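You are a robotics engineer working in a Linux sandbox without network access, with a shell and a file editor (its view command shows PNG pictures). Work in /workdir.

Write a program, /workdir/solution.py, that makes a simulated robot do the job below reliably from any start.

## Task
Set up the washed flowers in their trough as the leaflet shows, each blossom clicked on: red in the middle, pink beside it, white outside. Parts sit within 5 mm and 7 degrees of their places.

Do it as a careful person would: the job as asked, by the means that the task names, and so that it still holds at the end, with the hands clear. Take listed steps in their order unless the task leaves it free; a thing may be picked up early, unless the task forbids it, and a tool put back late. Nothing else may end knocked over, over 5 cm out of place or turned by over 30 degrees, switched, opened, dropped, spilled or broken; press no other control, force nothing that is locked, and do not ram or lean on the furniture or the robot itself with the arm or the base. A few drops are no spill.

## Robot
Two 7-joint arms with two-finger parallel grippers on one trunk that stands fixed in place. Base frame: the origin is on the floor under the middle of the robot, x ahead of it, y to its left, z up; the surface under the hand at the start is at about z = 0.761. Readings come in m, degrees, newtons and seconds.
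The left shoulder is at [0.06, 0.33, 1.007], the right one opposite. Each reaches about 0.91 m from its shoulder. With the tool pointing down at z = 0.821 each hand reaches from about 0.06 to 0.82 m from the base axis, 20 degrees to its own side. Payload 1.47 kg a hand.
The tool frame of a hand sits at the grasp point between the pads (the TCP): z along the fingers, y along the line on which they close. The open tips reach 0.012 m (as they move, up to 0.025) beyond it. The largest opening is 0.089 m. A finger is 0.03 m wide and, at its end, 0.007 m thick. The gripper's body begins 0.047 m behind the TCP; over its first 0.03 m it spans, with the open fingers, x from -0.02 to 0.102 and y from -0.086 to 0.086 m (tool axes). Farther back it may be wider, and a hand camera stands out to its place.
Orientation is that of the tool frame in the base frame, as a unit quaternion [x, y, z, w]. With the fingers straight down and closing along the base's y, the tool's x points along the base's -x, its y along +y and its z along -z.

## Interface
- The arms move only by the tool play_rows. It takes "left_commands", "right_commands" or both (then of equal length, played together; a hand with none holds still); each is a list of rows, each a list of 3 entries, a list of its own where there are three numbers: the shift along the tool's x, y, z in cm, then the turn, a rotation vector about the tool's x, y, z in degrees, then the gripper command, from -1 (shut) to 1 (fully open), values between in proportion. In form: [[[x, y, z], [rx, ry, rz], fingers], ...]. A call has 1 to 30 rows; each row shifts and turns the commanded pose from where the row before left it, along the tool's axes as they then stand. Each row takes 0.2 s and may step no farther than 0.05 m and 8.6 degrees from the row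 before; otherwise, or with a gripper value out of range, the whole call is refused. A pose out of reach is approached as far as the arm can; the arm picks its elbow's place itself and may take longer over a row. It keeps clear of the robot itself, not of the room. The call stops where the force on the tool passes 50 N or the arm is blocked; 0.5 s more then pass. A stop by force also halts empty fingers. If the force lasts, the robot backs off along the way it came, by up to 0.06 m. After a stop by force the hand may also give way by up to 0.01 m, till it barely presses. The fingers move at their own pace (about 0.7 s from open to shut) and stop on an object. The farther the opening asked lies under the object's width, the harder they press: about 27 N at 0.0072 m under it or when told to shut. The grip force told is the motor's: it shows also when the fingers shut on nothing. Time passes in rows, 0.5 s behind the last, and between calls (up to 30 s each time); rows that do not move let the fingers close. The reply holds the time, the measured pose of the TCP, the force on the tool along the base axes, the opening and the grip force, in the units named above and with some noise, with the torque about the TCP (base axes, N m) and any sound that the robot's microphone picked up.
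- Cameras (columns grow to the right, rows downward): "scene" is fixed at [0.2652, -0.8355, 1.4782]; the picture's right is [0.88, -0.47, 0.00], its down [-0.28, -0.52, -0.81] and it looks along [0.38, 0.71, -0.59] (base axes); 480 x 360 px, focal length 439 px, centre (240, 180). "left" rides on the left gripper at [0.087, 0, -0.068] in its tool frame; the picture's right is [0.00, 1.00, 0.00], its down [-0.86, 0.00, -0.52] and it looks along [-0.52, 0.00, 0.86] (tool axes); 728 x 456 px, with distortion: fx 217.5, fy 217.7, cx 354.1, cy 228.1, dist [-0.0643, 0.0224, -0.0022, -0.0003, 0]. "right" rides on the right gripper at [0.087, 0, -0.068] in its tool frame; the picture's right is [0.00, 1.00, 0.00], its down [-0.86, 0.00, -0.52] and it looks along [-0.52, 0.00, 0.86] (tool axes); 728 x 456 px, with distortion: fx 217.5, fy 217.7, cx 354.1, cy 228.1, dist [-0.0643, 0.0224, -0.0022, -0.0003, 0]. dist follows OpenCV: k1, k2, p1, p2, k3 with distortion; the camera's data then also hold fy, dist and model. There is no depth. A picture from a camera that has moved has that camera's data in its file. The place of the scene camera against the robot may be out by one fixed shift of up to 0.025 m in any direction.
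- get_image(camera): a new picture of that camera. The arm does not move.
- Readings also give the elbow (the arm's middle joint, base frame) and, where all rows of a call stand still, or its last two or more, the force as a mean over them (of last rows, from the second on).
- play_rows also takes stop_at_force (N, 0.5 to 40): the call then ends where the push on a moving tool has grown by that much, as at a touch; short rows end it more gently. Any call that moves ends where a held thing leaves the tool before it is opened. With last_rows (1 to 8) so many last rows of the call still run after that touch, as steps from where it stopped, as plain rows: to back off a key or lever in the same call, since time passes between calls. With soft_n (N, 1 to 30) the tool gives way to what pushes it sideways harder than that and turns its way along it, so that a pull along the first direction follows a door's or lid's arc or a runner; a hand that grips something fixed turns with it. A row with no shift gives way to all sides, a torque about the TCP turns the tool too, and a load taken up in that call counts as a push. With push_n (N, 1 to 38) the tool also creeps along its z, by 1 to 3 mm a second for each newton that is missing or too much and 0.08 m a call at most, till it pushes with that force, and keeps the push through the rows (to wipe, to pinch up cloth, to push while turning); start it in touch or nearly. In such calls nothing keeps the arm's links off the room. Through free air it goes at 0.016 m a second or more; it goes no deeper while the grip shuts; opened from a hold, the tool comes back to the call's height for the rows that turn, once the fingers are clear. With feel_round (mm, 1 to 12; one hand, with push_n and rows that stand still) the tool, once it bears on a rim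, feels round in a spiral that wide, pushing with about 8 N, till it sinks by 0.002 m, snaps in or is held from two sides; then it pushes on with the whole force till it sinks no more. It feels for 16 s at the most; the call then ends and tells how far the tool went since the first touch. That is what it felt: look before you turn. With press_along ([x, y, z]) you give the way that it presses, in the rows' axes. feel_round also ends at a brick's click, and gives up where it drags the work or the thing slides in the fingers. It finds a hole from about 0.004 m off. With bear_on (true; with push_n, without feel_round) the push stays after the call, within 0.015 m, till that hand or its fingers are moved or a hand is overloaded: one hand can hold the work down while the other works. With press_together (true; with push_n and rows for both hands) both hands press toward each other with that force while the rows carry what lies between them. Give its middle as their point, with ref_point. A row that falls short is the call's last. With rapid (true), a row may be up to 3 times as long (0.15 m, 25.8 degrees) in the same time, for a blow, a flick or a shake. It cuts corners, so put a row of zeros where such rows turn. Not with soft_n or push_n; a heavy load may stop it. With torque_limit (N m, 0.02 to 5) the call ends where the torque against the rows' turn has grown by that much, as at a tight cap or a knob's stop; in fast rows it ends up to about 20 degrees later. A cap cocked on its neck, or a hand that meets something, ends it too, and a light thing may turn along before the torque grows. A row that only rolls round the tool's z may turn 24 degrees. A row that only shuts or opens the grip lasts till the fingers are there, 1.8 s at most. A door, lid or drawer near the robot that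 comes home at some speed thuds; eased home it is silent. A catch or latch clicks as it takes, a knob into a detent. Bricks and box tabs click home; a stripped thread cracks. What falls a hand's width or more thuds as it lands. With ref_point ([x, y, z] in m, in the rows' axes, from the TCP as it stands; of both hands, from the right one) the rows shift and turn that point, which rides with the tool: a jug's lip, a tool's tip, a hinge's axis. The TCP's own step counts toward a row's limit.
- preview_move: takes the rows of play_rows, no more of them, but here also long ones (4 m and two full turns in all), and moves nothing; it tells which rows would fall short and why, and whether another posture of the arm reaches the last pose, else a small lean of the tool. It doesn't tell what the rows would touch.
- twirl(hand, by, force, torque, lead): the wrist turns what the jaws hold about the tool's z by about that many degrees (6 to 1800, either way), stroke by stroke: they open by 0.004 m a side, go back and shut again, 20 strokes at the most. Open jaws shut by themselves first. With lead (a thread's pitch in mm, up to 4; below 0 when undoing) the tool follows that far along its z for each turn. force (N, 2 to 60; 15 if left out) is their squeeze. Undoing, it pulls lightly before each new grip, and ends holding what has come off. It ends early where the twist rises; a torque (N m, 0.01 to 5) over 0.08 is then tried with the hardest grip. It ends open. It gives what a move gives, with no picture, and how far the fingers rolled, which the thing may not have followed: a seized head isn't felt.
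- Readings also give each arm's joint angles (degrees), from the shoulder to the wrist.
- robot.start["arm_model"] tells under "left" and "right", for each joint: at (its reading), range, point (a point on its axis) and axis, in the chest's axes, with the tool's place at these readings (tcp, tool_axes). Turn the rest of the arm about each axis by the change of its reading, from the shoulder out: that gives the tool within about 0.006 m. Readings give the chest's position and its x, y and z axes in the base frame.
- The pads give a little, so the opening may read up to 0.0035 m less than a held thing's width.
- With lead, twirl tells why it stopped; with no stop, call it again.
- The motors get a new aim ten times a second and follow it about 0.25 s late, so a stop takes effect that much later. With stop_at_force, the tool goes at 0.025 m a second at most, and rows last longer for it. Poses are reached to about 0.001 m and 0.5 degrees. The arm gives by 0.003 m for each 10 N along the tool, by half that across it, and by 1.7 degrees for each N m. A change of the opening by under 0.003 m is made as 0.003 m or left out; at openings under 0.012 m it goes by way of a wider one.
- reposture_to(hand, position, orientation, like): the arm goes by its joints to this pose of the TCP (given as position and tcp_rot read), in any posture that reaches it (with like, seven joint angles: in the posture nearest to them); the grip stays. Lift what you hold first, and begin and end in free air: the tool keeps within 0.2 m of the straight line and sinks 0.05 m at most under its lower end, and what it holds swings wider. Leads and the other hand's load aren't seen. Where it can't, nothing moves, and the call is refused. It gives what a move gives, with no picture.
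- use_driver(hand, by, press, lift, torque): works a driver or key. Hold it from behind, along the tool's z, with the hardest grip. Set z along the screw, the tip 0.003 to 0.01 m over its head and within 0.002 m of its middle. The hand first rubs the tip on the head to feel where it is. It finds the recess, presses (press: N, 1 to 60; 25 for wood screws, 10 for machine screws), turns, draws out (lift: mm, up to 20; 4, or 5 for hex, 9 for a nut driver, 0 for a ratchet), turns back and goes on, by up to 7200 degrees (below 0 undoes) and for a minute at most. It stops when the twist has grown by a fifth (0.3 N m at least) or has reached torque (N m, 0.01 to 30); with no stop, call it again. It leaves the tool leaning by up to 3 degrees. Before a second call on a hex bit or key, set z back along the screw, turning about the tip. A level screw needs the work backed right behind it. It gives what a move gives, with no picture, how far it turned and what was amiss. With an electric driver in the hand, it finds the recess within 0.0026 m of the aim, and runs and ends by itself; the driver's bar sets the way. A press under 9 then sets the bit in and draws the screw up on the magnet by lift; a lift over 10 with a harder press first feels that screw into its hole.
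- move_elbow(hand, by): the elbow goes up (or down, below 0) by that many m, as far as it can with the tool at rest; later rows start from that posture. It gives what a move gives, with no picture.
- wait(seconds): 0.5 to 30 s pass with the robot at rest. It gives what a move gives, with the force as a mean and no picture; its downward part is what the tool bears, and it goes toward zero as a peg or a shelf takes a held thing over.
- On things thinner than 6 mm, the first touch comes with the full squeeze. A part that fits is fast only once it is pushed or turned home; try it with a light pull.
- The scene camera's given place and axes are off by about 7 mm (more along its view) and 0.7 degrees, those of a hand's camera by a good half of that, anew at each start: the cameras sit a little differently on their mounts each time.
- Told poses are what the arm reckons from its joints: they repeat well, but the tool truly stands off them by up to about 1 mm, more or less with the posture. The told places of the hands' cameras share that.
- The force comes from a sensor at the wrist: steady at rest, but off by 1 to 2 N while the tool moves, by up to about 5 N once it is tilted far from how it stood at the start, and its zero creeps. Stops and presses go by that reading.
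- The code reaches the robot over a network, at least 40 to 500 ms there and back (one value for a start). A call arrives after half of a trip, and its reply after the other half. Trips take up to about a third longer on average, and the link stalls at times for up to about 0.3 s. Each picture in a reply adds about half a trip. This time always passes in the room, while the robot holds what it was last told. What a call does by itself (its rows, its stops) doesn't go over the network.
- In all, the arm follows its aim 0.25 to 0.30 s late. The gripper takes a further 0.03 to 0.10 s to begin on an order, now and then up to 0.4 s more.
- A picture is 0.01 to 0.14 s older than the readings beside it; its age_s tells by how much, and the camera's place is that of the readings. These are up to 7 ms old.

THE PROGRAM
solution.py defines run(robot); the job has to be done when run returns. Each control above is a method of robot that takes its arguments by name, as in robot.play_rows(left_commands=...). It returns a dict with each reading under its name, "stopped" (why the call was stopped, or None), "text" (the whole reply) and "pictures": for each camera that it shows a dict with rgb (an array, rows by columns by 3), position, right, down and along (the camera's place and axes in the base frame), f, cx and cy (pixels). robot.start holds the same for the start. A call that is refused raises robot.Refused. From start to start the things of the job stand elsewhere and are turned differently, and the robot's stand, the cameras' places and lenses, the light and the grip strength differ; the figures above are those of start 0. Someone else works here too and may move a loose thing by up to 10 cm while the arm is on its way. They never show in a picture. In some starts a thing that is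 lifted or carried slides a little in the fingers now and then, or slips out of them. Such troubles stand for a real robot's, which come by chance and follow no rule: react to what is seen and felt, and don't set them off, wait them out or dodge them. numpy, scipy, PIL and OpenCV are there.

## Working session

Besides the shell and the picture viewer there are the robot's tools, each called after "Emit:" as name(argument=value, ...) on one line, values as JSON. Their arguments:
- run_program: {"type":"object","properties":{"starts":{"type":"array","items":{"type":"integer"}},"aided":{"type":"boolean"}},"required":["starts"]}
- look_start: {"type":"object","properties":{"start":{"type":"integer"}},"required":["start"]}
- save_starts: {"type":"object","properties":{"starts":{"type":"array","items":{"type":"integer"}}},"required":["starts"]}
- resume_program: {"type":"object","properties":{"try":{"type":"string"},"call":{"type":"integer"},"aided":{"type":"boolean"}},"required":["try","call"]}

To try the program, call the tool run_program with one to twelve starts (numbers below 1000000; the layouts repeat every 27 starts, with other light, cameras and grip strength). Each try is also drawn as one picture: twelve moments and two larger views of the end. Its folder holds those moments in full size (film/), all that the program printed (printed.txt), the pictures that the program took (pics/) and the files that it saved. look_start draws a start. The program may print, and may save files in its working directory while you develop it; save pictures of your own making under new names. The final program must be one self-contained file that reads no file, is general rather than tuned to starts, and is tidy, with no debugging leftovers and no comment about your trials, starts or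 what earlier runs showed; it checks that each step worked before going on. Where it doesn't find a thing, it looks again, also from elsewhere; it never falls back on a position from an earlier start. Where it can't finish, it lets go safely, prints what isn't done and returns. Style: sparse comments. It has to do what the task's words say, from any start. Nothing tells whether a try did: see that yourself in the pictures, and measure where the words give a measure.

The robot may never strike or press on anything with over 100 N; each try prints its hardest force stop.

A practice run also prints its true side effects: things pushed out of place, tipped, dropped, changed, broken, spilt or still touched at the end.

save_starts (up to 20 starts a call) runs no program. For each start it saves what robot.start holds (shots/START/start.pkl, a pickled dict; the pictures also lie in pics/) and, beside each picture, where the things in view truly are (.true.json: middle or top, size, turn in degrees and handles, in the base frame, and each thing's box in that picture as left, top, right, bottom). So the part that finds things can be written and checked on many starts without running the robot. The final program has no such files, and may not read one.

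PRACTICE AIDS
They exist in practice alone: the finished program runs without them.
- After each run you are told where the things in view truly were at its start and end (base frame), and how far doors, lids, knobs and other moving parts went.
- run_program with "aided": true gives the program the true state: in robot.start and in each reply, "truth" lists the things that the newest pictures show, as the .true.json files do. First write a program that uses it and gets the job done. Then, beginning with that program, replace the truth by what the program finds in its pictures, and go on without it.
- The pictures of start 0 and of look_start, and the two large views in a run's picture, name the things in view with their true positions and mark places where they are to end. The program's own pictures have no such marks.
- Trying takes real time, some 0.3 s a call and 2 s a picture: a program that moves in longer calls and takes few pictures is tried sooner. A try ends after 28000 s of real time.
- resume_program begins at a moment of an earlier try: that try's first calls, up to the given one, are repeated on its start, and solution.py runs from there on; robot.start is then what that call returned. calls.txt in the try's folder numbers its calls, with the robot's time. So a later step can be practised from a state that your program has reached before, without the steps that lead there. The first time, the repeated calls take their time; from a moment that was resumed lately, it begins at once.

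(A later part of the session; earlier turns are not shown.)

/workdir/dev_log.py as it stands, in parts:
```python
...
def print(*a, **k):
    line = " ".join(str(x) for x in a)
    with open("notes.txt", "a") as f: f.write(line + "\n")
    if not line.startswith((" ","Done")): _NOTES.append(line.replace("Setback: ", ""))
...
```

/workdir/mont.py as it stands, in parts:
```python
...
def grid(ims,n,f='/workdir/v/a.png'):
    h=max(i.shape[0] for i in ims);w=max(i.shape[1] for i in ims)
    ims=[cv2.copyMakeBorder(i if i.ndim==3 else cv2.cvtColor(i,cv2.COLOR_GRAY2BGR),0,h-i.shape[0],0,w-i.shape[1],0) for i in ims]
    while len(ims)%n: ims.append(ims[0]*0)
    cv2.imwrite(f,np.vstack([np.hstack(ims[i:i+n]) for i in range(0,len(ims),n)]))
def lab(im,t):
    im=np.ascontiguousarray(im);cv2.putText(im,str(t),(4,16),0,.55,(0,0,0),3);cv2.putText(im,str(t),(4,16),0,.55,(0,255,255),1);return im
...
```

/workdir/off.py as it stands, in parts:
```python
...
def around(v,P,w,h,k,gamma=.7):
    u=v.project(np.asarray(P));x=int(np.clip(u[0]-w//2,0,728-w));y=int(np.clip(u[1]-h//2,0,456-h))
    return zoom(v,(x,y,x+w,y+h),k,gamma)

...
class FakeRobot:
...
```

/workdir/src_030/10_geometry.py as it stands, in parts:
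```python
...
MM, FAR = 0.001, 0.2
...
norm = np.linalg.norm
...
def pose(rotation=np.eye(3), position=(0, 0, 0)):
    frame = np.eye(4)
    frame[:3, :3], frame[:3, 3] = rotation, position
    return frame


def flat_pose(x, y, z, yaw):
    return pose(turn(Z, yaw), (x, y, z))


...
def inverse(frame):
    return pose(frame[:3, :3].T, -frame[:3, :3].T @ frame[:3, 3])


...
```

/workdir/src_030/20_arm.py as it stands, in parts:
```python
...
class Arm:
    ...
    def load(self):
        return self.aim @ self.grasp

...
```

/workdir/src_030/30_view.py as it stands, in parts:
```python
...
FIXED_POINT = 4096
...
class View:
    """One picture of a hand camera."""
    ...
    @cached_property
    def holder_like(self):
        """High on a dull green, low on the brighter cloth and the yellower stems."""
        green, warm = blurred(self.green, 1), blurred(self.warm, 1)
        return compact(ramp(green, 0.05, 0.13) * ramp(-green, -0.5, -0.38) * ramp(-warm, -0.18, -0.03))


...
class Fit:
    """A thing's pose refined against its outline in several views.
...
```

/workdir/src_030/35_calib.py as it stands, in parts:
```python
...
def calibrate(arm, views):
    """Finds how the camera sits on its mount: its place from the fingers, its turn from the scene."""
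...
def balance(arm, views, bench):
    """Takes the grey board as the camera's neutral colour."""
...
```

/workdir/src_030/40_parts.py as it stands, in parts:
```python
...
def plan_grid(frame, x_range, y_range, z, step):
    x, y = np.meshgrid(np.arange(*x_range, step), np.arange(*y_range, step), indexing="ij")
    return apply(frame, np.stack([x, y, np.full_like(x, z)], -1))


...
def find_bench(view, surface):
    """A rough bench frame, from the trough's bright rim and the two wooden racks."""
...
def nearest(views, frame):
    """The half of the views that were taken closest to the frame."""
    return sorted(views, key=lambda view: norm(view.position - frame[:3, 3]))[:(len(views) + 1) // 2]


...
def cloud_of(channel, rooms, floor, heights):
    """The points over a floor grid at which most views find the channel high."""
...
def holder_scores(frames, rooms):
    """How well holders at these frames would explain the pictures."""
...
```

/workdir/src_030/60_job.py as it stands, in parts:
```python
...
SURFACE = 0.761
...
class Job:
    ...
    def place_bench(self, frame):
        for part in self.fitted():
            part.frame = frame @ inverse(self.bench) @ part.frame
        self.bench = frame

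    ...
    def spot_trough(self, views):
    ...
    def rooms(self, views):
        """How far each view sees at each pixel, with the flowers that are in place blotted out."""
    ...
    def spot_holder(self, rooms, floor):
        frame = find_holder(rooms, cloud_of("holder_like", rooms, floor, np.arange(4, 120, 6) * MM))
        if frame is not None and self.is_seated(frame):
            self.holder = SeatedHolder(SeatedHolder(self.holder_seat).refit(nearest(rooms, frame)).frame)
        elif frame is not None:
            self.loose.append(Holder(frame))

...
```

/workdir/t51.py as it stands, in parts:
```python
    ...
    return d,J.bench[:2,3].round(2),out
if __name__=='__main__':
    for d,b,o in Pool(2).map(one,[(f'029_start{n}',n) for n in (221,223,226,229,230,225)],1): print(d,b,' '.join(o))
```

Emit:
run_program(starts=[233,234,235,236,237,238,239,240,241,242,243,244], aided=false)

```text
start 233: the program ran to its end; ended at 1193 s after 450 calls; force stops 0; side effects: none; picture: runs/030_start233/film.png
truly, at the start (base frame, m): stem holder middle [0.447, -0.032, 0.806], turned -90.0 degrees; leafy stem middle [0.408, 0.294, 0.781], turned -159.0 degrees; leafy stem middle [0.427, 0.174, 0.78], turned -103.0 degrees; leafy stem middle [0.383, 0.011, 0.781], turned -6.0 degrees; leafy stem middle [0.474, 0.108, 0.781], turned 128.0 degrees; leafy stem middle [0.483, 0.165, 0.782], turned 112.0 degrees; white blossom middle [0.562, -0.282, 0.787], turned -90.0 degrees; pink blossom middle [0.446, -0.263, 0.787], turned 66.0 degrees; red blossom middle [0.515, -0.421, 0.779], turned -137.0 degrees; pink blossom middle [0.562, -0.202, 0.787], turned -90.0 degrees; white blossom middle [0.479, -0.344, 0.787], turned -59.0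 degrees; flower board middle [0.497, -0.032, 0.779], turned -90.0 degrees; flower trough middle [0.557, -0.032, 0.79], turned -90.0 degrees; flower leaflet middle [0.746, -0.385, 0.893], turned -89.0 degrees
truly, at the end (base frame, m): stem holder middle [0.556, -0.031, 0.812], turned -90.0 degrees; leafy stem middle [0.557, 0.013, 0.879], turned 106.0 degrees; leafy stem middle [0.557, -0.117, 0.865], turned 27.0 degrees; leafy stem middle [0.556, -0.032, 0.89], turned 28.0 degrees; leafy stem middle [0.557, -0.076, 0.879], turned 74.0 degrees; leafy stem middle [0.556, 0.055, 0.865], turned -14.0 degrees; white blossom middle [0.555, 0.091, 0.947], turned -73.0 degrees; pink blossom middle [0.557, 0.033, 0.966], turned 20.0 degrees; red blossom middle [0.556, -0.032, 0.979], turned -107.0 degrees; pink blossom middle [0.558, -0.096, 0.966], turned -74.0 degrees; white blossom middle [0.558, -0.154, 0.947], turned -26.0 degrees; flower leaflet middle [0.746, -0.385, 0.893], turned -89.0 degrees; tall wardrobe door middle [0.562, 0.824, 1.021], turned to 0.0 degrees (shut 0.0, open 100.0)
truly, parts that move: tall wardrobe door turns from 0 (shut) to 100 (open) degrees: 0 at the start, 0 to 0 on the way, 0 at the end
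Setback: the holder is not where it was seen.
Done: holder in the trough.
Done: middle stem.
Done: inner left stem.
Done: inner right stem.
Done: outer left stem.
Done: outer right stem.
Done: middle red blossom.
Done: inner left pink blossom.
Done: inner right pink blossom.
Done: outer left white blossom.
Done: outer right white blossom.
Done: middle flower upright.
The flowers are set up.

start 234: the program ran to its end; ended at 911 s after 394 calls; force stops 0; side effects: none; picture: runs/030_start234/film.png
truly, at the start (base frame, m): stem holder middle [0.633, 0.005, 0.812], turned -89.0 degrees; leafy stem middle [0.556, 0.119, 0.787], turned -18.0 degrees; leafy stem middle [0.657, 0.14, 0.79], turned -177.0 degrees; leafy stem middle [0.614, 0.364, 0.783], turned -162.0 degrees; leafy stem middle [0.529, -0.016, 0.782], turned -64.0 degrees; leafy stem middle [0.59, 0.19, 0.787], turned 22.0 degrees; white blossom middle [0.727, -0.256, 0.793], turned 172.0 degrees; pink blossom middle [0.568, -0.254, 0.793], turned -148.0 degrees; red blossom middle [0.788, -0.335, 0.793], turned 72.0 degrees; pink blossom middle [0.726, -0.149, 0.793], turned -27.0 degrees; white blossom middle [0.649, -0.333, 0.793], turned -148.0 degrees; flower board middle [0.645, -0.001, 0.785], turned -84.0 degrees; flower trough middle [0.704, 0.006, 0.797], turned -84.0 degrees
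truly, at the end (base frame, m): stem holder middle [0.704, 0.004, 0.818], turned -84.0 degrees; leafy stem middle [0.699, 0.048, 0.886], turned 109.0 degrees; leafy stem middle [0.703, 0.004, 0.896], turned 108.0 degrees; leafy stem middle [0.694, 0.09, 0.872], turned 106.0 degrees; leafy stem middle [0.713, -0.081, 0.872], turned 20.0 degrees; leafy stem middle [0.709, -0.04, 0.886], turned 81.0 degrees; white blossom middle [0.717, -0.117, 0.953], turned -125.0 degrees; pink blossom middle [0.697, 0.068, 0.972], turned -158.0 degrees; red blossom middle [0.703, 0.004, 0.986], turned 94.0 degrees; pink blossom middle [0.712, -0.06, 0.972], turned -4.0 degrees; white blossom middle [0.69, 0.126, 0.953], turned -98.0 degrees
Done: holder in the trough.
Done: middle stem.
Done: inner left stem.
Done: inner right stem.
Done: outer left stem.
Done: outer right stem.
Done: middle red blossom.
Done: inner left pink blossom.
Done: inner right pink blossom.
Done: outer left white blossom.
Done: outer right white blossom.
Done: middle flower upright.
The flowers are set up.

start 235: the program ran to its end; ended at 990 s after 391 calls; force stops 0; side effects: none; picture: runs/030_start235/film.png
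truly, at the start (base frame, m): stem holder middle [0.518, 0.086, 0.806], turned -54.0 degrees; leafy stem middle [0.527, 0.217, 0.78], turned -146.0 degrees; leafy stem middle [0.54, 0.368, 0.778], turned -33.0 degrees; leafy stem middle [0.692, 0.177, 0.778], turned 59.0 degrees; leafy stem middle [0.612, 0.118, 0.78], turned 139.0 degrees; leafy stem middle [0.74, 0.181, 0.777], turned 155.0 degrees; white blossom middle [0.757, -0.265, 0.787], turned -115.0 degrees; pink blossom middle [0.563, -0.211, 0.787], turned -65.0 degrees; red blossom middle [0.699, -0.365, 0.787], turned 14.0 degrees; pink blossom middle [0.685, -0.178, 0.787], turned -143.0 degrees; white blossom middle [0.623, -0.295, 0.787], turned -83.0 degrees; flower board middle [0.614, -0.004, 0.779], turned -83.0 degrees; flower trough middle [0.674, 0.002, 0.79], turned -83.0 degrees
truly, at the end (base frame, m): stem holder middle [0.675, 0.002, 0.812], turned -84.0 degrees; leafy stem middle [0.675, 0.002, 0.89], turned 97.0 degrees; leafy stem middle [0.67, 0.046, 0.879], turned 104.0 degrees; leafy stem middle [0.666, 0.088, 0.865], turned -116.0 degrees; leafy stem middle [0.684, -0.083, 0.865], turned 179.0 degrees; leafy stem middle [0.681, -0.042, 0.879], turned -124.0 degrees; white blossom middle [0.687, -0.12, 0.947], turned -125.0 degrees; pink blossom middle [0.667, 0.066, 0.966], turned 32.0 degrees; red blossom middle [0.675, 0.002, 0.979], turned -16.0 degrees; pink blossom middle [0.684, -0.062, 0.966], turned -121.0 degrees; white blossom middle [0.662, 0.124, 0.946], turned -61.0 degrees
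Done: holder in the trough.
Done: middle stem.
Done: inner left stem.
Done: inner right stem.
Done: outer left stem.
Done: outer right stem.
Done: middle red blossom.
Done: inner left pink blossom.
Done: inner right pink blossom.
Done: outer left white blossom.
Done: outer right white blossom.
Done: middle flower upright.
The flowers are set up.

start 236: the program ran to its end; ended at 1415 s after 595 calls; force stops 0; side effects: none; picture: runs/030_start236/film.png
truly, at the start (base frame, m): stem holder middle [0.408, -0.216, 0.802], turned 90.0 degrees; leafy stem middle [0.543, 0.168, 0.777], turned 166.0 degrees; leafy stem middle [0.485, 0.382, 0.769], turned -72.0 degrees; leafy stem middle [0.608, 0.127, 0.776], turned 121.0 degrees; leafy stem middle [0.508, 0.049, 0.777], turned 113.0 degrees; leafy stem middle [0.505, 0.118, 0.777], turned -91.0 degrees; white blossom middle [0.556, -0.292, 0.783], turned -91.0 degrees; pink blossom middle [0.485, -0.255, 0.783], turned 166.0 degrees; red blossom middle [0.623, -0.384, 0.783], turned 177.0 degrees; pink blossom middle [0.58, -0.226, 0.783], turned 165.0 degrees; white blossom middle [0.508, -0.385, 0.783], turned 180.0 degrees; flower board middle [0.524, -0.048, 0.775], turned -89.0 degrees; flower trough middle [0.584, -0.046, 0.787], turned -89.0 degrees
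truly, at the end (base frame, m): stem holder middle [0.582, -0.046, 0.808], turned 91.0 degrees; leafy stem middle [0.583, -0.09, 0.875], turned -96.0 degrees; leafy stem middle [0.581, -0.002, 0.875], turned -73.0 degrees; leafy stem middle [0.584, -0.132, 0.862], turned 66.0 degrees; leafy stem middle [0.582, -0.045, 0.886], turned 23.0 degrees; leafy stem middle [0.58, 0.04, 0.862], turned 22.0 degrees; white blossom middle [0.579, 0.076, 0.943], turned -151.0 degrees; pink blossom middle [0.581, 0.019, 0.962], turned 123.0 degrees; red blossom middle [0.582, -0.045, 0.975], turned -92.0 degrees; pink blossom middle [0.585, -0.11, 0.962], turned 62.0 degrees; white blossom middle [0.585, -0.168, 0.943], turned 168.0 degrees; tall wardrobe door middle [0.57, 0.81, 1.017], turned to 0.0 degrees (shut 0.0, open 100.0)
truly, parts that move: tall wardrobe door turns from 0 (shut) to 100 (open) degrees: 0 at the start, 0 to 0 on the way, 0 at the end
Setback: no holder was found.
Setback: no holder was found.
Setback: no holder was found.
Done: holder in the trough.
Done: middle stem.
Done: inner left stem.
Done: inner right stem.
Done: outer left stem.
Done: outer right stem.
Done: middle red blossom.
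Done: inner left pink blossom.
Done: inner right pink blossom.
Done: outer left white blossom.
Done: outer right white blossom.
Done: middle flower upright.
The flowers are set up.

start 237: the program ran to its end; ended at 1089 s after 407 calls; force stops 0; side effects: none; picture: runs/030_start237/film.png
truly, at the start (base frame, m): stem holder middle [0.443, 0.205, 0.814], turned 78.0 degrees; leafy stem middle [0.686, 0.333, 0.784], turned 157.0 degrees; leafy stem middle [0.548, 0.146, 0.789], turned 137.0 degrees; leafy stem middle [0.452, -0.085, 0.789], turned -156.0 degrees; leafy stem middle [0.546, 0.434, 0.781], turned -92.0 degrees; leafy stem middle [0.507, 0.09, 0.789], turned -2.0 degrees; white blossom middle [0.558, -0.198, 0.795], turned -144.0 degrees; pink blossom middle [0.483, -0.207, 0.795], turned -95.0 degrees; red blossom middle [0.594, -0.349, 0.795], turned 70.0 degrees; pink blossom middle [0.634, -0.179, 0.795], turned -78.0 degrees; white blossom middle [0.461, -0.326, 0.795], turned -174.0 degrees; flower trough middle [0.586, -0.005, 0.799], turned -95.0 degrees; flower board middle [0.526, 0.0, 0.787], turned -95.0 degrees
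truly, at the end (base frame, m): stem holder middle [0.587, -0.004, 0.82], turned 85.0 degrees; leafy stem middle [0.579, -0.09, 0.874], turned 57.0 degrees; leafy stem middle [0.591, 0.04, 0.887], turned -148.0 degrees; leafy stem middle [0.587, -0.005, 0.898], turned 100.0 degrees; leafy stem middle [0.595, 0.081, 0.873], turned -55.0 degrees; leafy stem middle [0.582, -0.048, 0.887], turned 78.0 degrees; white blossom middle [0.575, -0.126, 0.955], turned -179.0 degrees; pink blossom middle [0.592, 0.06, 0.974], turned 155.0 degrees; red blossom middle [0.587, -0.005, 0.987], turned 139.0 degrees; pink blossom middle [0.58, -0.069, 0.974], turned -22.0 degrees; white blossom middle [0.599, 0.118, 0.955], turned 123.0 degrees
Done: holder in the trough.
Done: middle stem.
Done: inner left stem.
Done: inner right stem.
Done: outer left stem.
Done: outer right stem.
Done: middle red blossom.
Done: inner left pink blossom.
Done: inner right pink blossom.
Done: outer left white blossom.
Done: outer right white blossom.
Done: middle flower upright.
The flowers are set up.

start 238: the program ran to its end; ended at 1247 s after 536 calls; force stops 0; side effects: none; picture: runs/030_start238/film.png
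truly, at the start (base frame, m): stem holder middle [0.496, -0.05, 0.803], turned 103.0 degrees; leafy stem middle [0.551, 0.169, 0.778], turned -67.0 degrees; leafy stem middle [0.46, 0.152, 0.773], turned 124.0 degrees; leafy stem middle [0.656, 0.146, 0.777], turned -58.0 degrees; leafy stem middle [0.562, 0.098, 0.778], turned -39.0 degrees; leafy stem middle [0.466, 0.292, 0.776], turned 57.0 degrees; white blossom middle [0.668, -0.264, 0.784], turned -86.0 degrees; pink blossom middle [0.601, -0.235, 0.784], turned -16.0 degrees; red blossom middle [0.701, -0.37, 0.784], turned 149.0 degrees; pink blossom middle [0.662, -0.185, 0.784], turned -86.0 degrees; white blossom middle [0.506, -0.298, 0.784], turned -118.0 degrees; flower board middle [0.585, -0.02, 0.776], turned -86.0 degrees; flower trough middle [0.645, -0.015, 0.788], turned -86.0 degrees
truly, at the end (base frame, m): stem holder middle [0.645, -0.016, 0.809], turned 94.0 degrees; leafy stem middle [0.652, -0.102, 0.863], turned 11.0 degrees; leafy stem middle [0.645, -0.016, 0.887], turned 77.0 degrees; leafy stem middle [0.639, 0.07, 0.863], turned 111.0 degrees; leafy stem middle [0.648, -0.06, 0.877], turned 98.0 degrees; leafy stem middle [0.641, 0.028, 0.877], turned 56.0 degrees; white blossom middle [0.655, -0.138, 0.944], turned -82.0 degrees; pink blossom middle [0.639, 0.048, 0.963], turned 4.0 degrees; red blossom middle [0.645, -0.016, 0.977], turned 168.0 degrees; pink blossom middle [0.649, -0.08, 0.964], turned -97.0 degrees; white blossom middle [0.636, 0.106, 0.944], turned -174.0 degrees
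Done: holder in the trough.
Done: middle stem.
Setback: the right arm fell short.
While clearing the right hand, the right arm fell short.
While clearing the right hand, the right arm fell short.
Done: inner left stem.
Done: inner right stem.
Done: outer left stem.
Done: outer right stem.
Done: middle red blossom.
Done: inner left pink blossom.
Done: inner right pink blossom.
Done: outer left white blossom.
Done: outer right white blossom.
Done: middle flower upright.
The flowers are set up.

start 239: the program ran to its end; ended at 1048 s after 421 calls; force stops 0; side effects: none; picture: runs/030_start239/film.png
truly, at the start (base frame, m): stem holder middle [0.467, -0.033, 0.813], turned -115.0 degrees; leafy stem middle [0.48, 0.352, 0.792], turned -18.0 degrees; leafy stem middle [0.484, 0.139, 0.787], turned 114.0 degrees; leafy stem middle [0.588, 0.199, 0.786], turned 97.0 degrees; leafy stem middle [0.41, 0.254, 0.785], turned 122.0 degrees; leafy stem middle [0.447, 0.36, 0.787], turned -98.0 degrees; white blossom middle [0.586, -0.264, 0.794], turned 21.0 degrees; pink blossom middle [0.506, -0.177, 0.794], turned -87.0 degrees; red blossom middle [0.657, -0.358, 0.783], turned 106.0 degrees; pink blossom middle [0.607, -0.101, 0.794], turned -126.0 degrees; white blossom middle [0.501, -0.301, 0.794], turned -107.0 degrees; flower board middle [0.52, 0.034, 0.786], turned -87.0 degrees; flower trough middle [0.58, 0.037, 0.797], turned -87.0 degrees
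truly, at the end (base frame, m): stem holder middle [0.58, 0.039, 0.819], turned -87.0 degrees; leafy stem middle [0.58, 0.038, 0.897], turned -8.0 degrees; leafy stem middle [0.575, 0.124, 0.872], turned 149.0 degrees; leafy stem middle [0.582, -0.006, 0.886], turned 86.0 degrees; leafy stem middle [0.585, -0.047, 0.872], turned -59.0 degrees; leafy stem middle [0.578, 0.083, 0.886], turned 109.0 degrees; white blossom middle [0.589, -0.083, 0.954], turned 23.0 degrees; pink blossom middle [0.577, 0.103, 0.973], turned -23.0 degrees; red blossom middle [0.58, 0.038, 0.986], turned -132.0 degrees; pink blossom middle [0.583, -0.026, 0.973], turned -125.0 degrees; white blossom middle [0.572, 0.161, 0.953], turned 1.0 degrees; flower board middle [0.52, 0.034, 0.786], turned -87.0 degrees
Done: holder in the trough.
Done: middle stem.
Done: inner left stem.
Done: inner right stem.
Done: outer left stem.
Done: outer right stem.
Done: middle red blossom.
Done: inner left pink blossom.
Done: inner right pink blossom.
Done: outer left white blossom.
Done: outer right white blossom.
Done: middle flower upright.
The flowers are set up.

start 240: the program ran to its end; ended at 1185 s after 503 calls; force stops 0; side effects: none; picture: runs/030_start240/film.png
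truly, at the start (base frame, m): stem holder middle [0.481, 0.083, 0.796], turned -55.0 degrees; leafy stem middle [0.588, 0.19, 0.771], turned 96.0 degrees; leafy stem middle [0.593, 0.251, 0.788], turned -97.0 degrees; leafy stem middle [0.686, 0.385, 0.766], turned 27.0 degrees; leafy stem middle [0.429, 0.266, 0.764], turned -71.0 degrees; leafy stem middle [0.471, 0.389, 0.769], turned -157.0 degrees; white blossom middle [0.644, -0.192, 0.777], turned -86.0 degrees; pink blossom middle [0.58, -0.243, 0.777], turned 141.0 degrees; red blossom middle [0.631, -0.331, 0.769], turned -150.0 degrees; pink blossom middle [0.653, -0.094, 0.777], turned 179.0 degrees; white blossom middle [0.467, -0.278, 0.777], turned 148.0 degrees; flower board middle [0.561, 0.053, 0.769], turned -86.0 degrees; flower trough middle [0.621, 0.057, 0.781], turned -86.0 degrees
truly, at the end (base frame, m): stem holder middle [0.621, 0.059, 0.802], turned -86.0 degrees; leafy stem middle [0.62, 0.059, 0.88], turned 63.0 degrees; leafy stem middle [0.626, -0.027, 0.856], turned 157.0 degrees; leafy stem middle [0.617, 0.103, 0.869], turned 58.0 degrees; leafy stem middle [0.615, 0.144, 0.856], turned -45.0 degrees; leafy stem middle [0.623, 0.014, 0.869], turned 71.0 degrees; white blossom middle [0.628, -0.063, 0.937], turned -129.0 degrees; pink blossom middle [0.625, -0.006, 0.956], turned -159.0 degrees; red blossom middle [0.62, 0.059, 0.969], turned -131.0 degrees; pink blossom middle [0.616, 0.123, 0.956], turned -177.0 degrees; white blossom middle [0.612, 0.181, 0.937], turned -177.0 degrees; flower board middle [0.561, 0.053, 0.769], turned -86.0 degrees
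Done: holder in the trough.
Done: middle stem.
Done: inner left stem.
Done: inner right stem.
Done: outer left stem.
Done: outer right stem.
Done: middle red blossom.
Setback: the pink blossom is not where it was seen.
Done: inner left pink blossom.
Done: inner right pink blossom.
Done: outer left white blossom.
Done: outer right white blossom.
Done: middle flower upright.
The flowers are set up.

start 241: the program ran to its end; ended at 1072 s after 387 calls; force stops 0; side effects: none; picture: runs/030_start241/film.png
truly, at the start (base frame, m): stem holder middle [0.41, 0.015, 0.803], turned 85.0 degrees; leafy stem middle [0.386, 0.276, 0.777], turned 30.0 degrees; leafy stem middle [0.492, -0.018, 0.778], turned 2.0 degrees; leafy stem middle [0.46, 0.325, 0.777], turned 137.0 degrees; leafy stem middle [0.396, 0.166, 0.776], turned 42.0 degrees; leafy stem middle [0.509, 0.178, 0.778], turned -12.0 degrees; white blossom middle [0.582, -0.266, 0.784], turned -86.0 degrees; pink blossom middle [0.444, -0.239, 0.784], turned 129.0 degrees; red blossom middle [0.53, -0.39, 0.784], turned 63.0 degrees; pink blossom middle [0.578, -0.168, 0.784], turned -120.0 degrees; white blossom middle [0.412, -0.318, 0.784], turned 84.0 degrees; flower board middle [0.501, -0.02, 0.776], turned -86.0 degrees; flower trough middle [0.561, -0.017, 0.788], turned -86.0 degrees; flower leaflet middle [0.833, -0.367, 0.89], turned -86.0 degrees
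truly, at the end (base frame, m): stem holder middle [0.56, -0.017, 0.809], turned 94.0 degrees; leafy stem middle [0.563, -0.061, 0.877], turned 61.0 degrees; leafy stem middle [0.56, -0.017, 0.887], turned 46.0 degrees; leafy stem middle [0.554, 0.069, 0.863], turned 108.0 degrees; leafy stem middle [0.557, 0.027, 0.877], turned 32.0 degrees; leafy stem middle [0.566, -0.103, 0.863], turned 11.0 degrees; white blossom middle [0.569, -0.139, 0.944], turned -101.0 degrees; pink blossom middle [0.555, 0.047, 0.963], turned 12.0 degrees; red blossom middle [0.56, -0.017, 0.977], turned 112.0 degrees; pink blossom middle [0.564, -0.081, 0.963], turned -117.0 degrees; white blossom middle [0.552, 0.105, 0.944], turned 122.0 degrees; tall wardrobe door middle [0.513, 0.838, 1.018], turned to 0.0 degrees (shut 0.0, open 100.0)
truly, parts that move: tall wardrobe door turns from 0 (shut) to 100 (open) degrees: 0 at the start, 0 to 0 on the way, 0 at the end
Done: holder in the trough.
Done: middle stem.
Done: inner left stem.
Done: inner right stem.
Done: outer left stem.
Done: outer right stem.
Done: middle red blossom.
Done: inner left pink blossom.
Done: inner right pink blossom.
Done: outer left white blossom.
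Done: outer right white blossom.
Done: middle flower upright.
The flowers are set up.

start 242: the program ran to its end; ended at 965 s after 435 calls; force stops 0; side effects: none; picture: runs/030_start242/film.png
truly, at the start (base frame, m): stem holder middle [0.45, -0.1, 0.812], turned -107.0 degrees; leafy stem middle [0.443, 0.251, 0.787], turned 130.0 degrees; leafy stem middle [0.45, 0.08, 0.787], turned 140.0 degrees; leafy stem middle [0.632, 0.102, 0.784], turned -76.0 degrees; leafy stem middle [0.589, 0.287, 0.854], turned 130.0 degrees; leafy stem middle [0.408, 0.133, 0.782], turned -78.0 degrees; white blossom middle [0.638, -0.335, 0.793], turned 66.0 degrees; pink blossom middle [0.429, -0.285, 0.793], turned 131.0 degrees; red blossom middle [0.599, -0.417, 0.793], turned -170.0 degrees; pink blossom middle [0.549, -0.24, 0.793], turned 108.0 degrees; white blossom middle [0.522, -0.386, 0.793], turned -50.0 degrees; flower board middle [0.529, -0.066, 0.785], turned -87.0 degrees; flower trough middle [0.589, -0.063, 0.797], turned -87.0 degrees
truly, at the end (base frame, m): stem holder middle [0.588, -0.064, 0.818], turned -87.0 degrees; leafy stem middle [0.591, -0.108, 0.885], turned 82.0 degrees; leafy stem middle [0.585, -0.019, 0.885], turned -79.0 degrees; leafy stem middle [0.594, -0.149, 0.872], turned 76.0 degrees; leafy stem middle [0.588, -0.063, 0.896], turned 98.0 degrees; leafy stem middle [0.583, 0.022, 0.872], turned -11.0 degrees; white blossom middle [0.58, 0.059, 0.953], turned 84.0 degrees; pink blossom middle [0.592, -0.128, 0.972], turned 132.0 degrees; red blossom middle [0.588, -0.063, 0.985], turned -134.0 degrees; pink blossom middle [0.583, 0.001, 0.972], turned 65.0 degrees; white blossom middle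 [0.596, -0.186, 0.953], turned -93.0 degrees; tall wardrobe door middle [0.55, 0.793, 1.027], turned to 0.0 degrees (shut 0.0, open 100.0)
truly, parts that move: tall wardrobe door turns from 0 (shut) to 100 (open) degrees: 0 at the start, 0 to 0 on the way, 0 at the end; trigger turns from 0 (shut) to 22 (open) degrees: -0 at the start, -0 to -0 on the way, -0 at the end
Done: holder in the trough.
Done: middle stem.
Done: inner left stem.
Done: inner right stem.
Done: outer left stem.
Done: outer right stem.
Done: middle red blossom.
Done: inner left pink blossom.
Done: inner right pink blossom.
Done: outer left white blossom.
Setback: the right arm fell short.
Done: outer right white blossom.
Done: middle flower upright.
The flowers are set up.

start 243: the program ran to its end; ended at 1103 s after 420 calls; force stops 0; side effects: none; picture: runs/030_start243/film.png
truly, at the start (base frame, m): stem holder middle [0.45, -0.111, 0.808], turned -71.0 degrees; leafy stem middle [0.385, 0.097, 0.775], turned 71.0 degrees; leafy stem middle [0.612, 0.154, 0.783], turned 165.0 degrees; leafy stem middle [0.461, 0.175, 0.783], turned -101.0 degrees; leafy stem middle [0.518, 0.145, 0.784], turned -39.0 degrees; leafy stem middle [0.411, 0.158, 0.781], turned 81.0 degrees; white blossom middle [0.544, -0.299, 0.789], turned 163.0 degrees; pink blossom middle [0.496, -0.235, 0.789], turned -88.0 degrees; red blossom middle [0.608, -0.375, 0.789], turned 33.0 degrees; pink blossom middle [0.584, -0.192, 0.789], turned -88.0 degrees; white blossom middle [0.438, -0.32, 0.789], turned -145.0 degrees; flower trough middle [0.573, -0.022, 0.792], turned -88.0 degrees; flower board middle [0.513, -0.024, 0.781], turned -88.0 degrees; microfibre cloth middle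 [0.804, 0.035, 0.776], its own corners [[0.746, 0.097, 0.77], [0.743, 0.087, 0.776], [0.735, 0.085, 0.782], [0.751, 0.097, 0.787]], 28% lying open; spray head middle [0.951, 0.068, 0.892], turned -176.0 degrees
truly, at the end (base frame, m): stem holder middle [0.573, -0.024, 0.814], turned 93.0 degrees; leafy stem middle [0.573, -0.025, 0.892], turned 27.0 degrees; leafy stem middle [0.571, 0.02, 0.881], turned 105.0 degrees; leafy stem middle [0.578, -0.11, 0.867], turned 75.0 degrees; leafy stem middle [0.569, 0.062, 0.867], turned 54.0 degrees; leafy stem middle [0.575, -0.068, 0.881], turned 40.0 degrees; white blossom middle [0.566, 0.098, 0.949], turned 92.0 degrees; pink blossom middle [0.57, 0.04, 0.968], turned -178.0 degrees; red blossom middle [0.573, -0.025, 0.981], turned 65.0 degrees; pink blossom middle [0.575, -0.089, 0.968], turned -101.0 degrees; white blossom middle [0.58, -0.146, 0.949], turned -158.0 degrees; flower leaflet middle [0.791, -0.374, 0.895], turned -88.0 degrees
Done: holder in the trough.
Done: middle stem.
Done: inner left stem.
Done: inner right stem.
Done: outer left stem.
Done: outer right stem.
Done: middle red blossom.
Done: inner left pink blossom.
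Done: inner right pink blossom.
Done: outer left white blossom.
Done: outer right white blossom.
Done: middle flower upright.
The flowers are set up.

start 244: the program ran to its end; ended at 892 s after 376 calls; force stops 0; side effects: none; picture: runs/030_start244/film.png
truly, at the start (base frame, m): stem holder middle [0.44, 0.22, 0.805], turned 121.0 degrees; leafy stem middle [0.498, 0.442, 0.78], turned 9.0 degrees; leafy stem middle [0.364, 0.403, 0.779], turned 150.0 degrees; leafy stem middle [0.434, 0.068, 0.78], turned -35.0 degrees; leafy stem middle [0.397, 0.484, 0.78], turned 100.0 degrees; leafy stem middle [0.57, 0.27, 0.787], turned -126.0 degrees; white blossom middle [0.497, -0.122, 0.786], turned 122.0 degrees; pink blossom middle [0.393, -0.046, 0.786], turned 136.0 degrees; red blossom middle [0.55, -0.221, 0.786], turned -2.0 degrees; pink blossom middle [0.524, -0.016, 0.786], turned -87.0 degrees; white blossom middle [0.428, -0.152, 0.786], turned 18.0 degrees; flower board middle [0.496, 0.128, 0.778], turned -83.0 degrees; flower trough middle [0.556, 0.135, 0.79], turned -83.0 degrees; flower leaflet middle [0.807, -0.207, 0.892], turned -86.0 degrees
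truly, at the end (base frame, m): stem holder middle [0.555, 0.135, 0.811], turned 97.0 degrees; leafy stem middle [0.56, 0.091, 0.878], turned 99.0 degrees; leafy stem middle [0.545, 0.221, 0.865], turned 65.0 degrees; leafy stem middle [0.549, 0.18, 0.878], turned 104.0 degrees; leafy stem middle [0.565, 0.05, 0.865], turned 79.0 degrees; leafy stem middle [0.554, 0.135, 0.889], turned -5.0 degrees; white blossom middle [0.542, 0.257, 0.946], turned -171.0 degrees; pink blossom middle [0.546, 0.2, 0.965], turned -171.0 degrees; red blossom middle [0.554, 0.135, 0.978], turned -116.0 degrees; pink blossom middle [0.562, 0.071, 0.965], turned -50.0 degrees; white blossom middle [0.57, 0.014, 0.946], turned 24.0 degrees; flower board middle [0.496, 0.128, 0.778], turned -83.0 degrees; flower trough middle [0.556, 0.135, 0.79], turned -83.0 degrees
Done: holder in the trough.
Done: middle stem.
Done: inner left stem.
Done: inner right stem.
Done: outer left stem.
Done: outer right stem.
Done: middle red blossom.
Done: inner left pink blossom.
Done: inner right pink blossom.
Done: outer left white blossom.
Done: outer right white blossom.
Done: middle flower upright.
The flowers are set up.
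```

```bash
cd /workdir; cmp solution.py final_030.py && echo same; cat pl.py pm.py; python pl.py 030_start236 0 700 | head -30; ls runs/030_start236/film; head -5 runs/030_start238/calls.txt | cut -c1-300
```

```text
same
import sys,glob,json,os,numpy as np
d=sys.argv[1];t0,t1=map(float,sys.argv[2:4])
C=[l.split() for l in open(f'runs/{d}/calls.txt')]
P=sorted(glob.glob(f'runs/{d}/pics/*.png'),key=lambda p:int(os.path.basename(p).split('_')[0]))
G=[c for c in C if c[3]=='get_image'];P=P[len(P)-len(G):]
out=[]
for c,p in zip(G,P):
    if t0<=float(c[1])<=t1:
        out.append(f"{os.path.basename(p)[:5]}@{c[0]}/{float(c[1]):.0f}")
print(' '.join(out))
from mont import *
d=sys.argv[1]
ims=[]
for i in sys.argv[2:]:
    p=glob.glob(f'runs/{d}/pics/{int(i):03d}_*.png')[0]
    im=cv2.imread(p)[:380]
    if len(sys.argv)>11: im=cv2.resize(im,None,fx=.66,fy=.66,interpolation=cv2.INTER_AREA)
    ims.append(lab(im,os.path.basename(p)))
grid(ims,2 if len(ims)<=6 else 3 if len(ims)<=9 else 4)
004_l@3/9 009_l@7/16 012_l@9/19 014_l@11/22 018_l@14/25 020_l@16/28 022_l@18/30 025_l@20/33 028_l@22/39 030_l@24/42 035_r@28/54 038_r@30/57 040_r@32/59 044_r@35/64 046_r@37/68 049_r@39/70 052_r@42/75 055_r@44/77 057_r@46/80 060_r@48/83 064_l@51/107 066_l@53/109 069_l@55/112 071_l@57/114 073_l@59/116 076_l@61/123 078_l@63/125 082_r@66/134 084_r@68/137 087_r@70/142 089_r@72/144 092_r@75/149 095_r@77/151 097_r@79/154 099_r@81/157 103_l@84/178 105_l@86/180 107_l@88/183 110_l@90/185 112_l@92/188 114_l@94/195 117_l@96/197 121_r@99/206 123_r@101/209 125_r@103/212 127_r@105/215 131_r@108/220 133_r@110/222 135_r@112/225 137_r@114/229 141_l@117/249 143_l@119/252 145_l@121/255 147_l@123/257 150_l@125/259 152_l@127/265 154_l@129/268 158_r@132/278 160_r@134/280 162_r@136/284 164_r@138/286 168_r@141/290 170_r@143/293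 172_r@145/295 174_r@147/298 178_l@150/317 180_l@152/320 182_l@154/323 184_l@156/326 186_l@158/328 189_l@160/334 191_l@162/337 194_r@165/347 199_r@169/358 202_r@172/364 204_r@174/366 207_r@177/372 210_r@179/374 212_r@181/377 214_r@183/381 218_l@186/400 220_l@188/402 222_l@190/405 224_l@192/407 226_l@194/410 228_l@196/416 230_l@198/418 234_r@201/428 237_r@204/433 239_r@206/437 241_r@208/439 244_r@211/445 246_r@213/447 249_r@215/450 251_r@217/454 254_l@220/474 257_l@222/476 259_l@224/479 261_l@226/482 263_l@228/484 265_l@230/490 267_l@232/493 271_r@235/502 273_r@237/504 275_r@239/508 277_r@241/510 280_r@244/515 282_r@246/518 284_r@248/521 286_r@250/524 291_r@254/541 293_r@256/545 295_r@258/548 300_r@263/559 305_l@267/571 318_l@279/604 319_r@280/604 321_r@282/610 325_l@286/620 329_l@289/630 332_l@292/641 342_l@301/665 345_r@304/672 348_l@307/675 349_r@308/675 356_l@315/690 357_r@316/691
00_0s.png
01_39s.png
02_80s.png
03_151s.png
04_245s.png
05_355s.png
06_450s.png
07_628s.png
08_869s.png
09_1074s.png
10_1264s.png
11_1415s.png
1 1.6 s reposture_to
2 3.7 s reposture_to
3 3.8 s get_image
4 5.8 s play_rows
5 8.2 s play_rows
```

View /workdir/runs/030_start236/film.png

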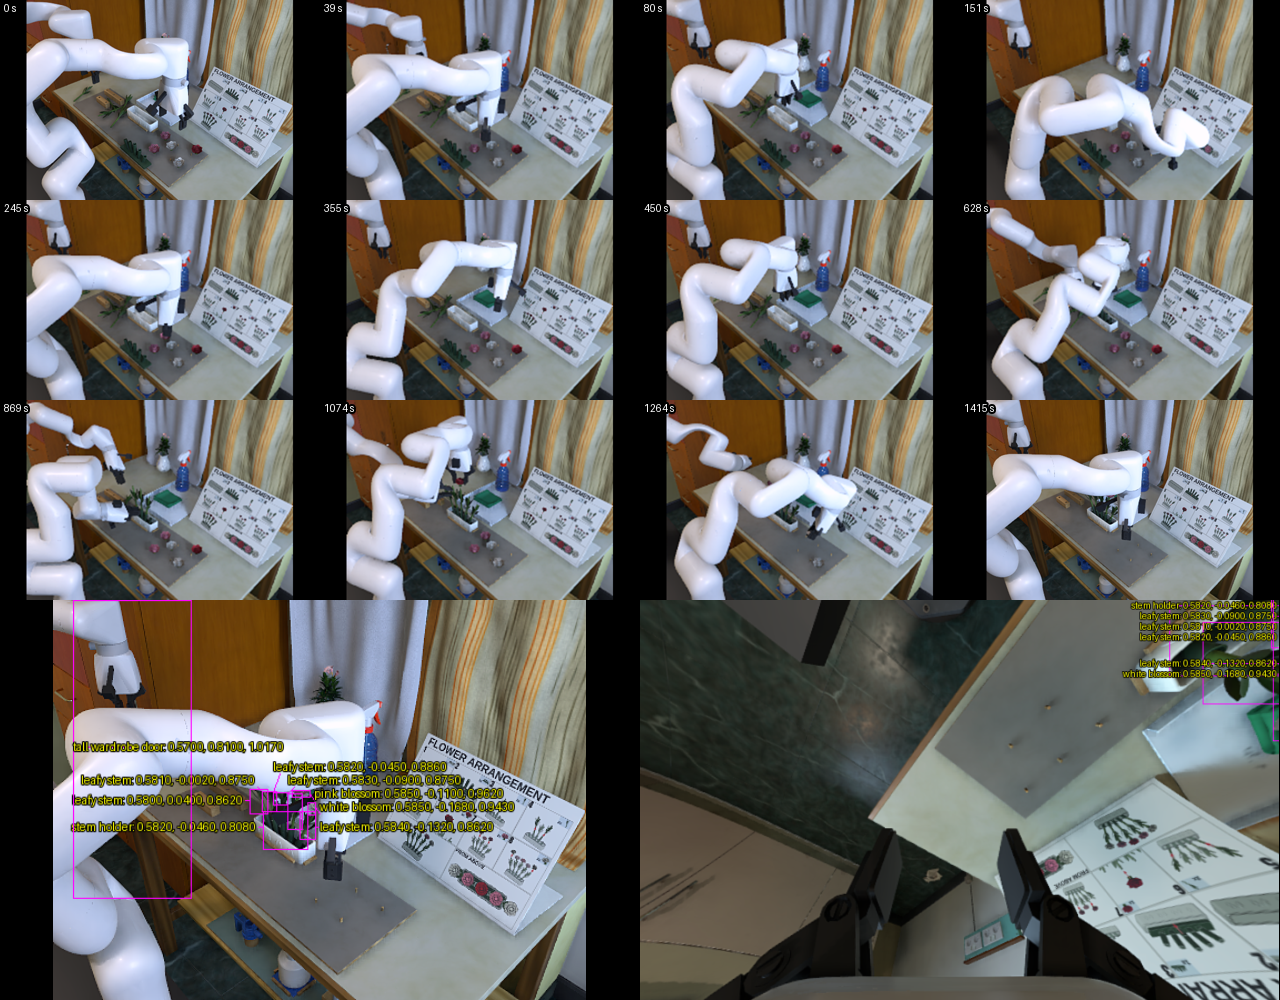

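```bash
cd /workdir && cat raw.py off.py | cut -c1-260; cat runs/030_start236/pics/044_right.json | tr -d ' \n' | cut -c1-700; ls shots | head -30 | tr '\n' ' '
```

```text
from off import *
import json
def rawviews(d,like,spec):
    L=stream(f'runs/{like}/log2.pkl');A=L[25]['extra']['arms'];arms={}
    for s in A:
        a=arms[s]=FakeArm(s);a.lens_fix,a.tint,a.mounts=A[s]['lens_fix'],A[s]['tint'],A[s]['mounts']
    V={}
    for i,w in spec.items():
        p=glob.glob(f'runs/{d}/pics/{i:03d}_*.png')[0];j=json.load(open(p[:-3]+'json'));s='left' if 'left' in p else 'right';a=arms[s]
        T=pose(Rotation.from_matrix(np.column_stack([j[k] for k in('right','down','along')])).as_matrix(),j['position'])@inverse(a.mount)
        a.readings={s+'_width':w,s+'_position':T[:3,3],s+'_tcp_rot':Rotation.from_matrix(T[:3,:3]).as_quat()}
        V[i]=View(dict(j,rgb=cv2.imread(p)[...,::-1]),a);V[i].index=i
    return V,L[-1]['extra']['bench']
def desc(B,f):
    g=inverse(B)@f;return f"foot {g[:3,3]*1e3} head {along(g,27)*1e3} tilt {angle(g[:3,2],Z):.0f} hd {np.degrees(np.arctan2(g[1,2],g[0,2])):.0f}"
def show(V,frames,n=6,size=250):
    ims=[]
    for v in V:
        c=along(frames[0],18);w=int(min(440,2*.04*230/max(.05,apply(inverse(v.frame),c)[2])))
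        im,dr=around(v,c,w,w,size/w)
        for f,col in zip(frames,[(0,255,255),(255,255,0)]):
            e=socket_outline(f,v)
            if len(e): dr(e[:,0],col)
            dr(petal_spots(f,22),col,r=2)
        ims.append(lab(im,v.index))
    return ims
import glob,pickle,sys,time
from mont import *
for f in sorted(glob.glob('/workdir/src/*.py')): exec(compile(open(f).read(),f,'exec'))
DBG=[]
def DEBUG(*a): DBG.append(a)
np.set_printoptions(suppress=True,precision=2,linewidth=170)
class FakeArm(Arm):
    def __init__(s,side): s.side=side;s.mounts=[];s.lens_fix=np.eye(4);s.tint=np.ones(3,np.float32)
def views(d,usefix=True,only=None):
    arms={s:FakeArm(s) for s in('left','right')};V=[]
    for e in load(d):
        a=arms[e['side']];a.readings=e['readings']
        if usefix: a.lens_fix=e['fix']
        if 'tint' in e: a.tint=e['tint']
        if only is not None and len(V) not in only and len(V)>18: V.append(None);continue
        v=View(e['pic'],a);a.mounts.append(v.mount);v.index=len(V);v.truth=e['truth'];v.tag=e['tag'];v.rd=e['readings'];v.extra=e.get('extra');V.append(v)
    return V
def truths(V):
    return list({(t['name'],tuple(t['centre'])):t for v in V for t in v.truth}.values())
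RUNS=['005_start0','005_start4']+[f'006_start{s}' for s in [1,3,6,7,8,10,16,18,23,24,26]]
def zoom(v,box,k,gamma=.7):
    im=v.rgb[box[1]:box[3],box[0]:box[2],::-1]
    im=cv2.resize((255*(np.clip(im,0,255)/255)**gamma).astype(np.uint8),None,fx=k,fy=k,interpolation=cv2.INTER_CUBIC)
    def draw(P,c=(0,0,255),line=False,r=1):
        uv=(v.project(np.asarray(P).reshape(-1,3))-box[:2]+.5)*k-.5
        if line: cv2.polylines(im,[(uv*16).astype(np.int32)],False,c,1,cv2.LINE_AA,4)
        else:
            for p in uv: cv2.circle(im,(int(p[0]*16),int(p[1]*16)),16*r,c,-1,cv2.LINE_AA,4)
    return im,draw
def around(v,P,w,h,k,gamma=.7):
    u=v.project(np.asarray(P));x=int(np.clip(u[0]-w//2,0,728-w));y=int(np.clip(u[1]-h//2,0,456-h))
    return zoom(v,(x,y,x+w,y+h),k,gamma)

def cviews(d):
    V=views(d);C=pickle.load(open('/workdir/cal.pkl','rb'))
    for v in V: v.arm.lens_fix=C[d,v.arm.side]
    tr=[t for t in truths(V) if t['name']=='flower trough'][0]
    B=flat_pose(*tr['centre'][:2],(tr['foot_top_z'][0]+tr['centre'][2]-.0225)/2,tr['yaw']+90)
    for side in('left','right'):
        W=[v for v in V if v.arm.side==side];balance(W[0].arm,W,B)
    return V,B
def ortho(v,F,ur,vr,res):
    a,b=np.meshgrid(np.arange(ur[0],ur[1],res)*MM,np.arange(vr[0],vr[1],res)*MM)
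    im=v.at('rgb',apply(F,np.stack([a,b,0*a],-1)))[...,::-1]
    im=np.ascontiguousarray((255*(im/255)**.7).astype(np.uint8))
    for x in range(ur[0],ur[1],10):
        for y in range(vr[0],vr[1],10):
            cv2.circle(im,(round((x-ur[0])/res),round((y-vr[0])/res)),2 if x%50==0 and y%50==0 else 1,(0,0,255) if x==0 or y==0 else (255,0,0),-1)
    return im
class FakeRobot:
    class Refused(Exception): pass
    def __init__(s,n): s.start=pickle.load(open(f'/workdir/shots/{n%27}/start.pkl','rb'))
def job_at(d,v):
    J=Job(FakeRobot(int(d.split('start')[1])));x=v.extra;J.left.readings.update(v.rd)
    J.bench=x['bench'];J.holder=None if x['holder'] is None else Holder(x['holder'])
    J.loose=[(Blossom(f,c) if c else globals()[k](f)) for k,f,c in x['loose']];J.planted={k:PlantedStem(f) for k,f in x['planted'].items()};J.crowned={k:Blossom(f[1] if isinstance(f,tuple) else f,COLOURS[k]) for k,f in x['crowned'].items()}
    return J
class _E:
    def __init__(s,x): s.extra=x;s.rd=x['readings']
def job_call(d,call):
    C=stream(f'/workdir/runs/{d}/calls.pkl');x=[c['state'] for c in C if c['state']['call']==call][0]
    J=job_at(d,_E(x))
    for a in J.arms:
        s=x['arms'][a.side];a.aim=s['aim'];a.opening=s['opening'];a.grasp=s['grasp']
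        if s['held']: k,f,c=s['held'];a.held=Blossom(f,c) if c else globals()[k](f)
    return J
def with_hiders(d,v,subject=None):
    J=job_at(d,v);a=getattr(J,v.arm.side);v.hiders=J.hiders(a,*([subject(J)] if subject else []));return v
{"position":[0.5117,-0.3126,1.0659],"right":[0.4717,0.8818,0.0026],"down":[0.8219,-0.4407,0.3611],"along":[0.3196,-0.1682,-0.9326],"f":217.5,"cx":354.1,"cy":228.1,"fy":217.7,"dist":[-0.0643,0.0224,-0.0022,-0.0003,0],"model":"radial","age_s":0.117}
0 1 10 11 12 13 14 15 16 17 18 19 2 20 21 22 23 24 25 26 27 28 3 4 5 6 7 8 9 
```

Emit:
save_starts(starts=[236])

```text
shots/236: start.pkl, pics/000_scene.true.json, pics/000_right.true.json, pics/000_left.true.json
```

```bash
cd /workdir && cat > r236.py <<'EOF'
from off import *
import off,json
def replay(d):
    n=int(d.split('start')[1]);R=FakeRobot(0);R.start=pickle.load(open(f'shots/{n}/start.pkl','rb'));J=Job(R)
    for a in J.arms: a.mounts=[View(R.start['pictures'][a.side],a).mount]
    C=[l.split() for l in open(f'runs/{d}/calls.txt')]
    P=sorted(glob.glob(f'runs/{d}/pics/*.png'),key=lambda p:int(p.split('/')[-1].split('_')[0]))
    G=[c for c in C if c[3]=='get_image'];P=P[len(P)-len(G):];V=[]
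    for k,p in enumerate(P[:120]):
        j=json.load(open(p[:-3]+'json'));s='left' if 'left' in p else 'right';a=getattr(J,s)
        T=pose(Rotation.from_matrix(np.column_stack([j[k] for k in('right','down','along')])).as_matrix(),j['position'])@inverse(a.mount)
        a.readings.update({s+'_width':{0:.0888,2:.0888,3:.02,11:.0888,12:.02}.get(k,.013),s+'_position':T[:3,3],s+'_tcp_rot':Rotation.from_matrix(T[:3,:3]).as_quat()})
        V.append(View(dict(j,rgb=cv2.imread(p)[...,::-1]),a));V[-1].index=k
    J.place_bench(find_bench(V[0],SURFACE))
    for a,W in ((J.left,V[1:10]),(J.right,V[10:20])): calibrate(a,W);balance(a,W,J.bench)
    return J,V
if __name__=='__main__':
    J,V=replay('030_start236')
    old=off.holder_guess
    def hg(rooms,body,r):
        g=old(rooms,body,r);f=Fit(g, holder_outline, nearest(rooms, g), "dark", [4] * 6, 0.025)
        print('  body',len(body),body.mean(0)*1e3,'guess',g[:3,3]*1e3,g[:3,2],round(f.support,2),round(holder_scores(g[None],rooms)[0],2));return g
    off.holder_guess=hg
    ims=[]
    for W in ([v for v in V[1:20] if v.opening<.015],V[20:35]):
        J.spot_trough(W);J.loose=[];floor=plan_grid(J.bench,(-.3,.3),(-.56,.58),0,4*MM);rooms=J.rooms(W)
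        H=flat_pose(.408,-.216,J.bench[2,3],0);cl=cloud_of("holder_like", rooms, floor, np.arange(4, 120, 6) * MM)
        print('bench',J.bench[:3,3]*1e3,'cloud',len(cl),'near',(norm(cl-H[:3,3],axis=1)<.1).sum(),holder_scores(H[None],rooms),Fit(H, holder_outline, nearest(rooms, H), "dark", [4] * 6, 0.025).support)
        J.spot_holder(rooms,floor)
    for v in W[-8:]:
        im,dr=around(v,H[:3,3]+.03*Z,260,200,1.5);ims.append(lab(im,v.index))
    for v in W[-8:]:
        v.holder_like;v.rgb=np.dstack([(v.holder_like/FIXED_POINT*255).astype(np.uint8)]*3);im,dr=around(v,H[:3,3]+.03*Z,260,200,1.5);ims.append(im)
    grid(ims,4)
EOF
timeout 500 python r236.py
```

```text
bench [583.97 -46.63 764.24] cloud 19128 near 4251 [0.55] 0.6681034482758621
  body 976 [324.14 415.5  806.23] guess [315.1 453.2 797. ] [0.95 0.3  0.12] 0.22 0.55
  body 459 [ 386.95 -236.51  789.88] guess [ 388.9  -215.36  769.29] [0.36 0.02 0.93] 0.39 0.59
  body 165 [334.84 315.01 841.3 ] guess [326.45 330.92 812.47] [ 0.16 -0.77  0.62] 0.2 0.45
  body 146 [311.35  27.28 803.09] guess [305.85  40.36 784.27] [-0.1  -0.89  0.45] 0.28 0.46
  body 71 [ 311.11 -553.75  798.07] guess [ 279.25 -551.13  775.21] [ 0.67 -0.2   0.72] 0.18 0.38
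  body 53 [ 326.45 -361.75  780.69] guess [ 290.1  -332.74  764.46] [ 0.85 -0.53 -0.  ] 0.28 0.34
  body 37 [312.29 504.34 774.24] guess [306.41 456.57 789.46] [ 0.5   0.84 -0.22] 0.22 0.5
bench [584.31 -46.59 764.39] cloud 18770 near 3960 [0.55] 0.7182203389830508
  body 909 [326.54 405.75 806.3 ] guess [322.14 415.69 817.54] [0.88 0.42 0.22] 0.21 0.53
  body 456 [ 388.75 -228.91  789.72] guess [ 408.41 -216.99  761.4 ] [0.06 0.01 1.  ] 0.71 0.6
```

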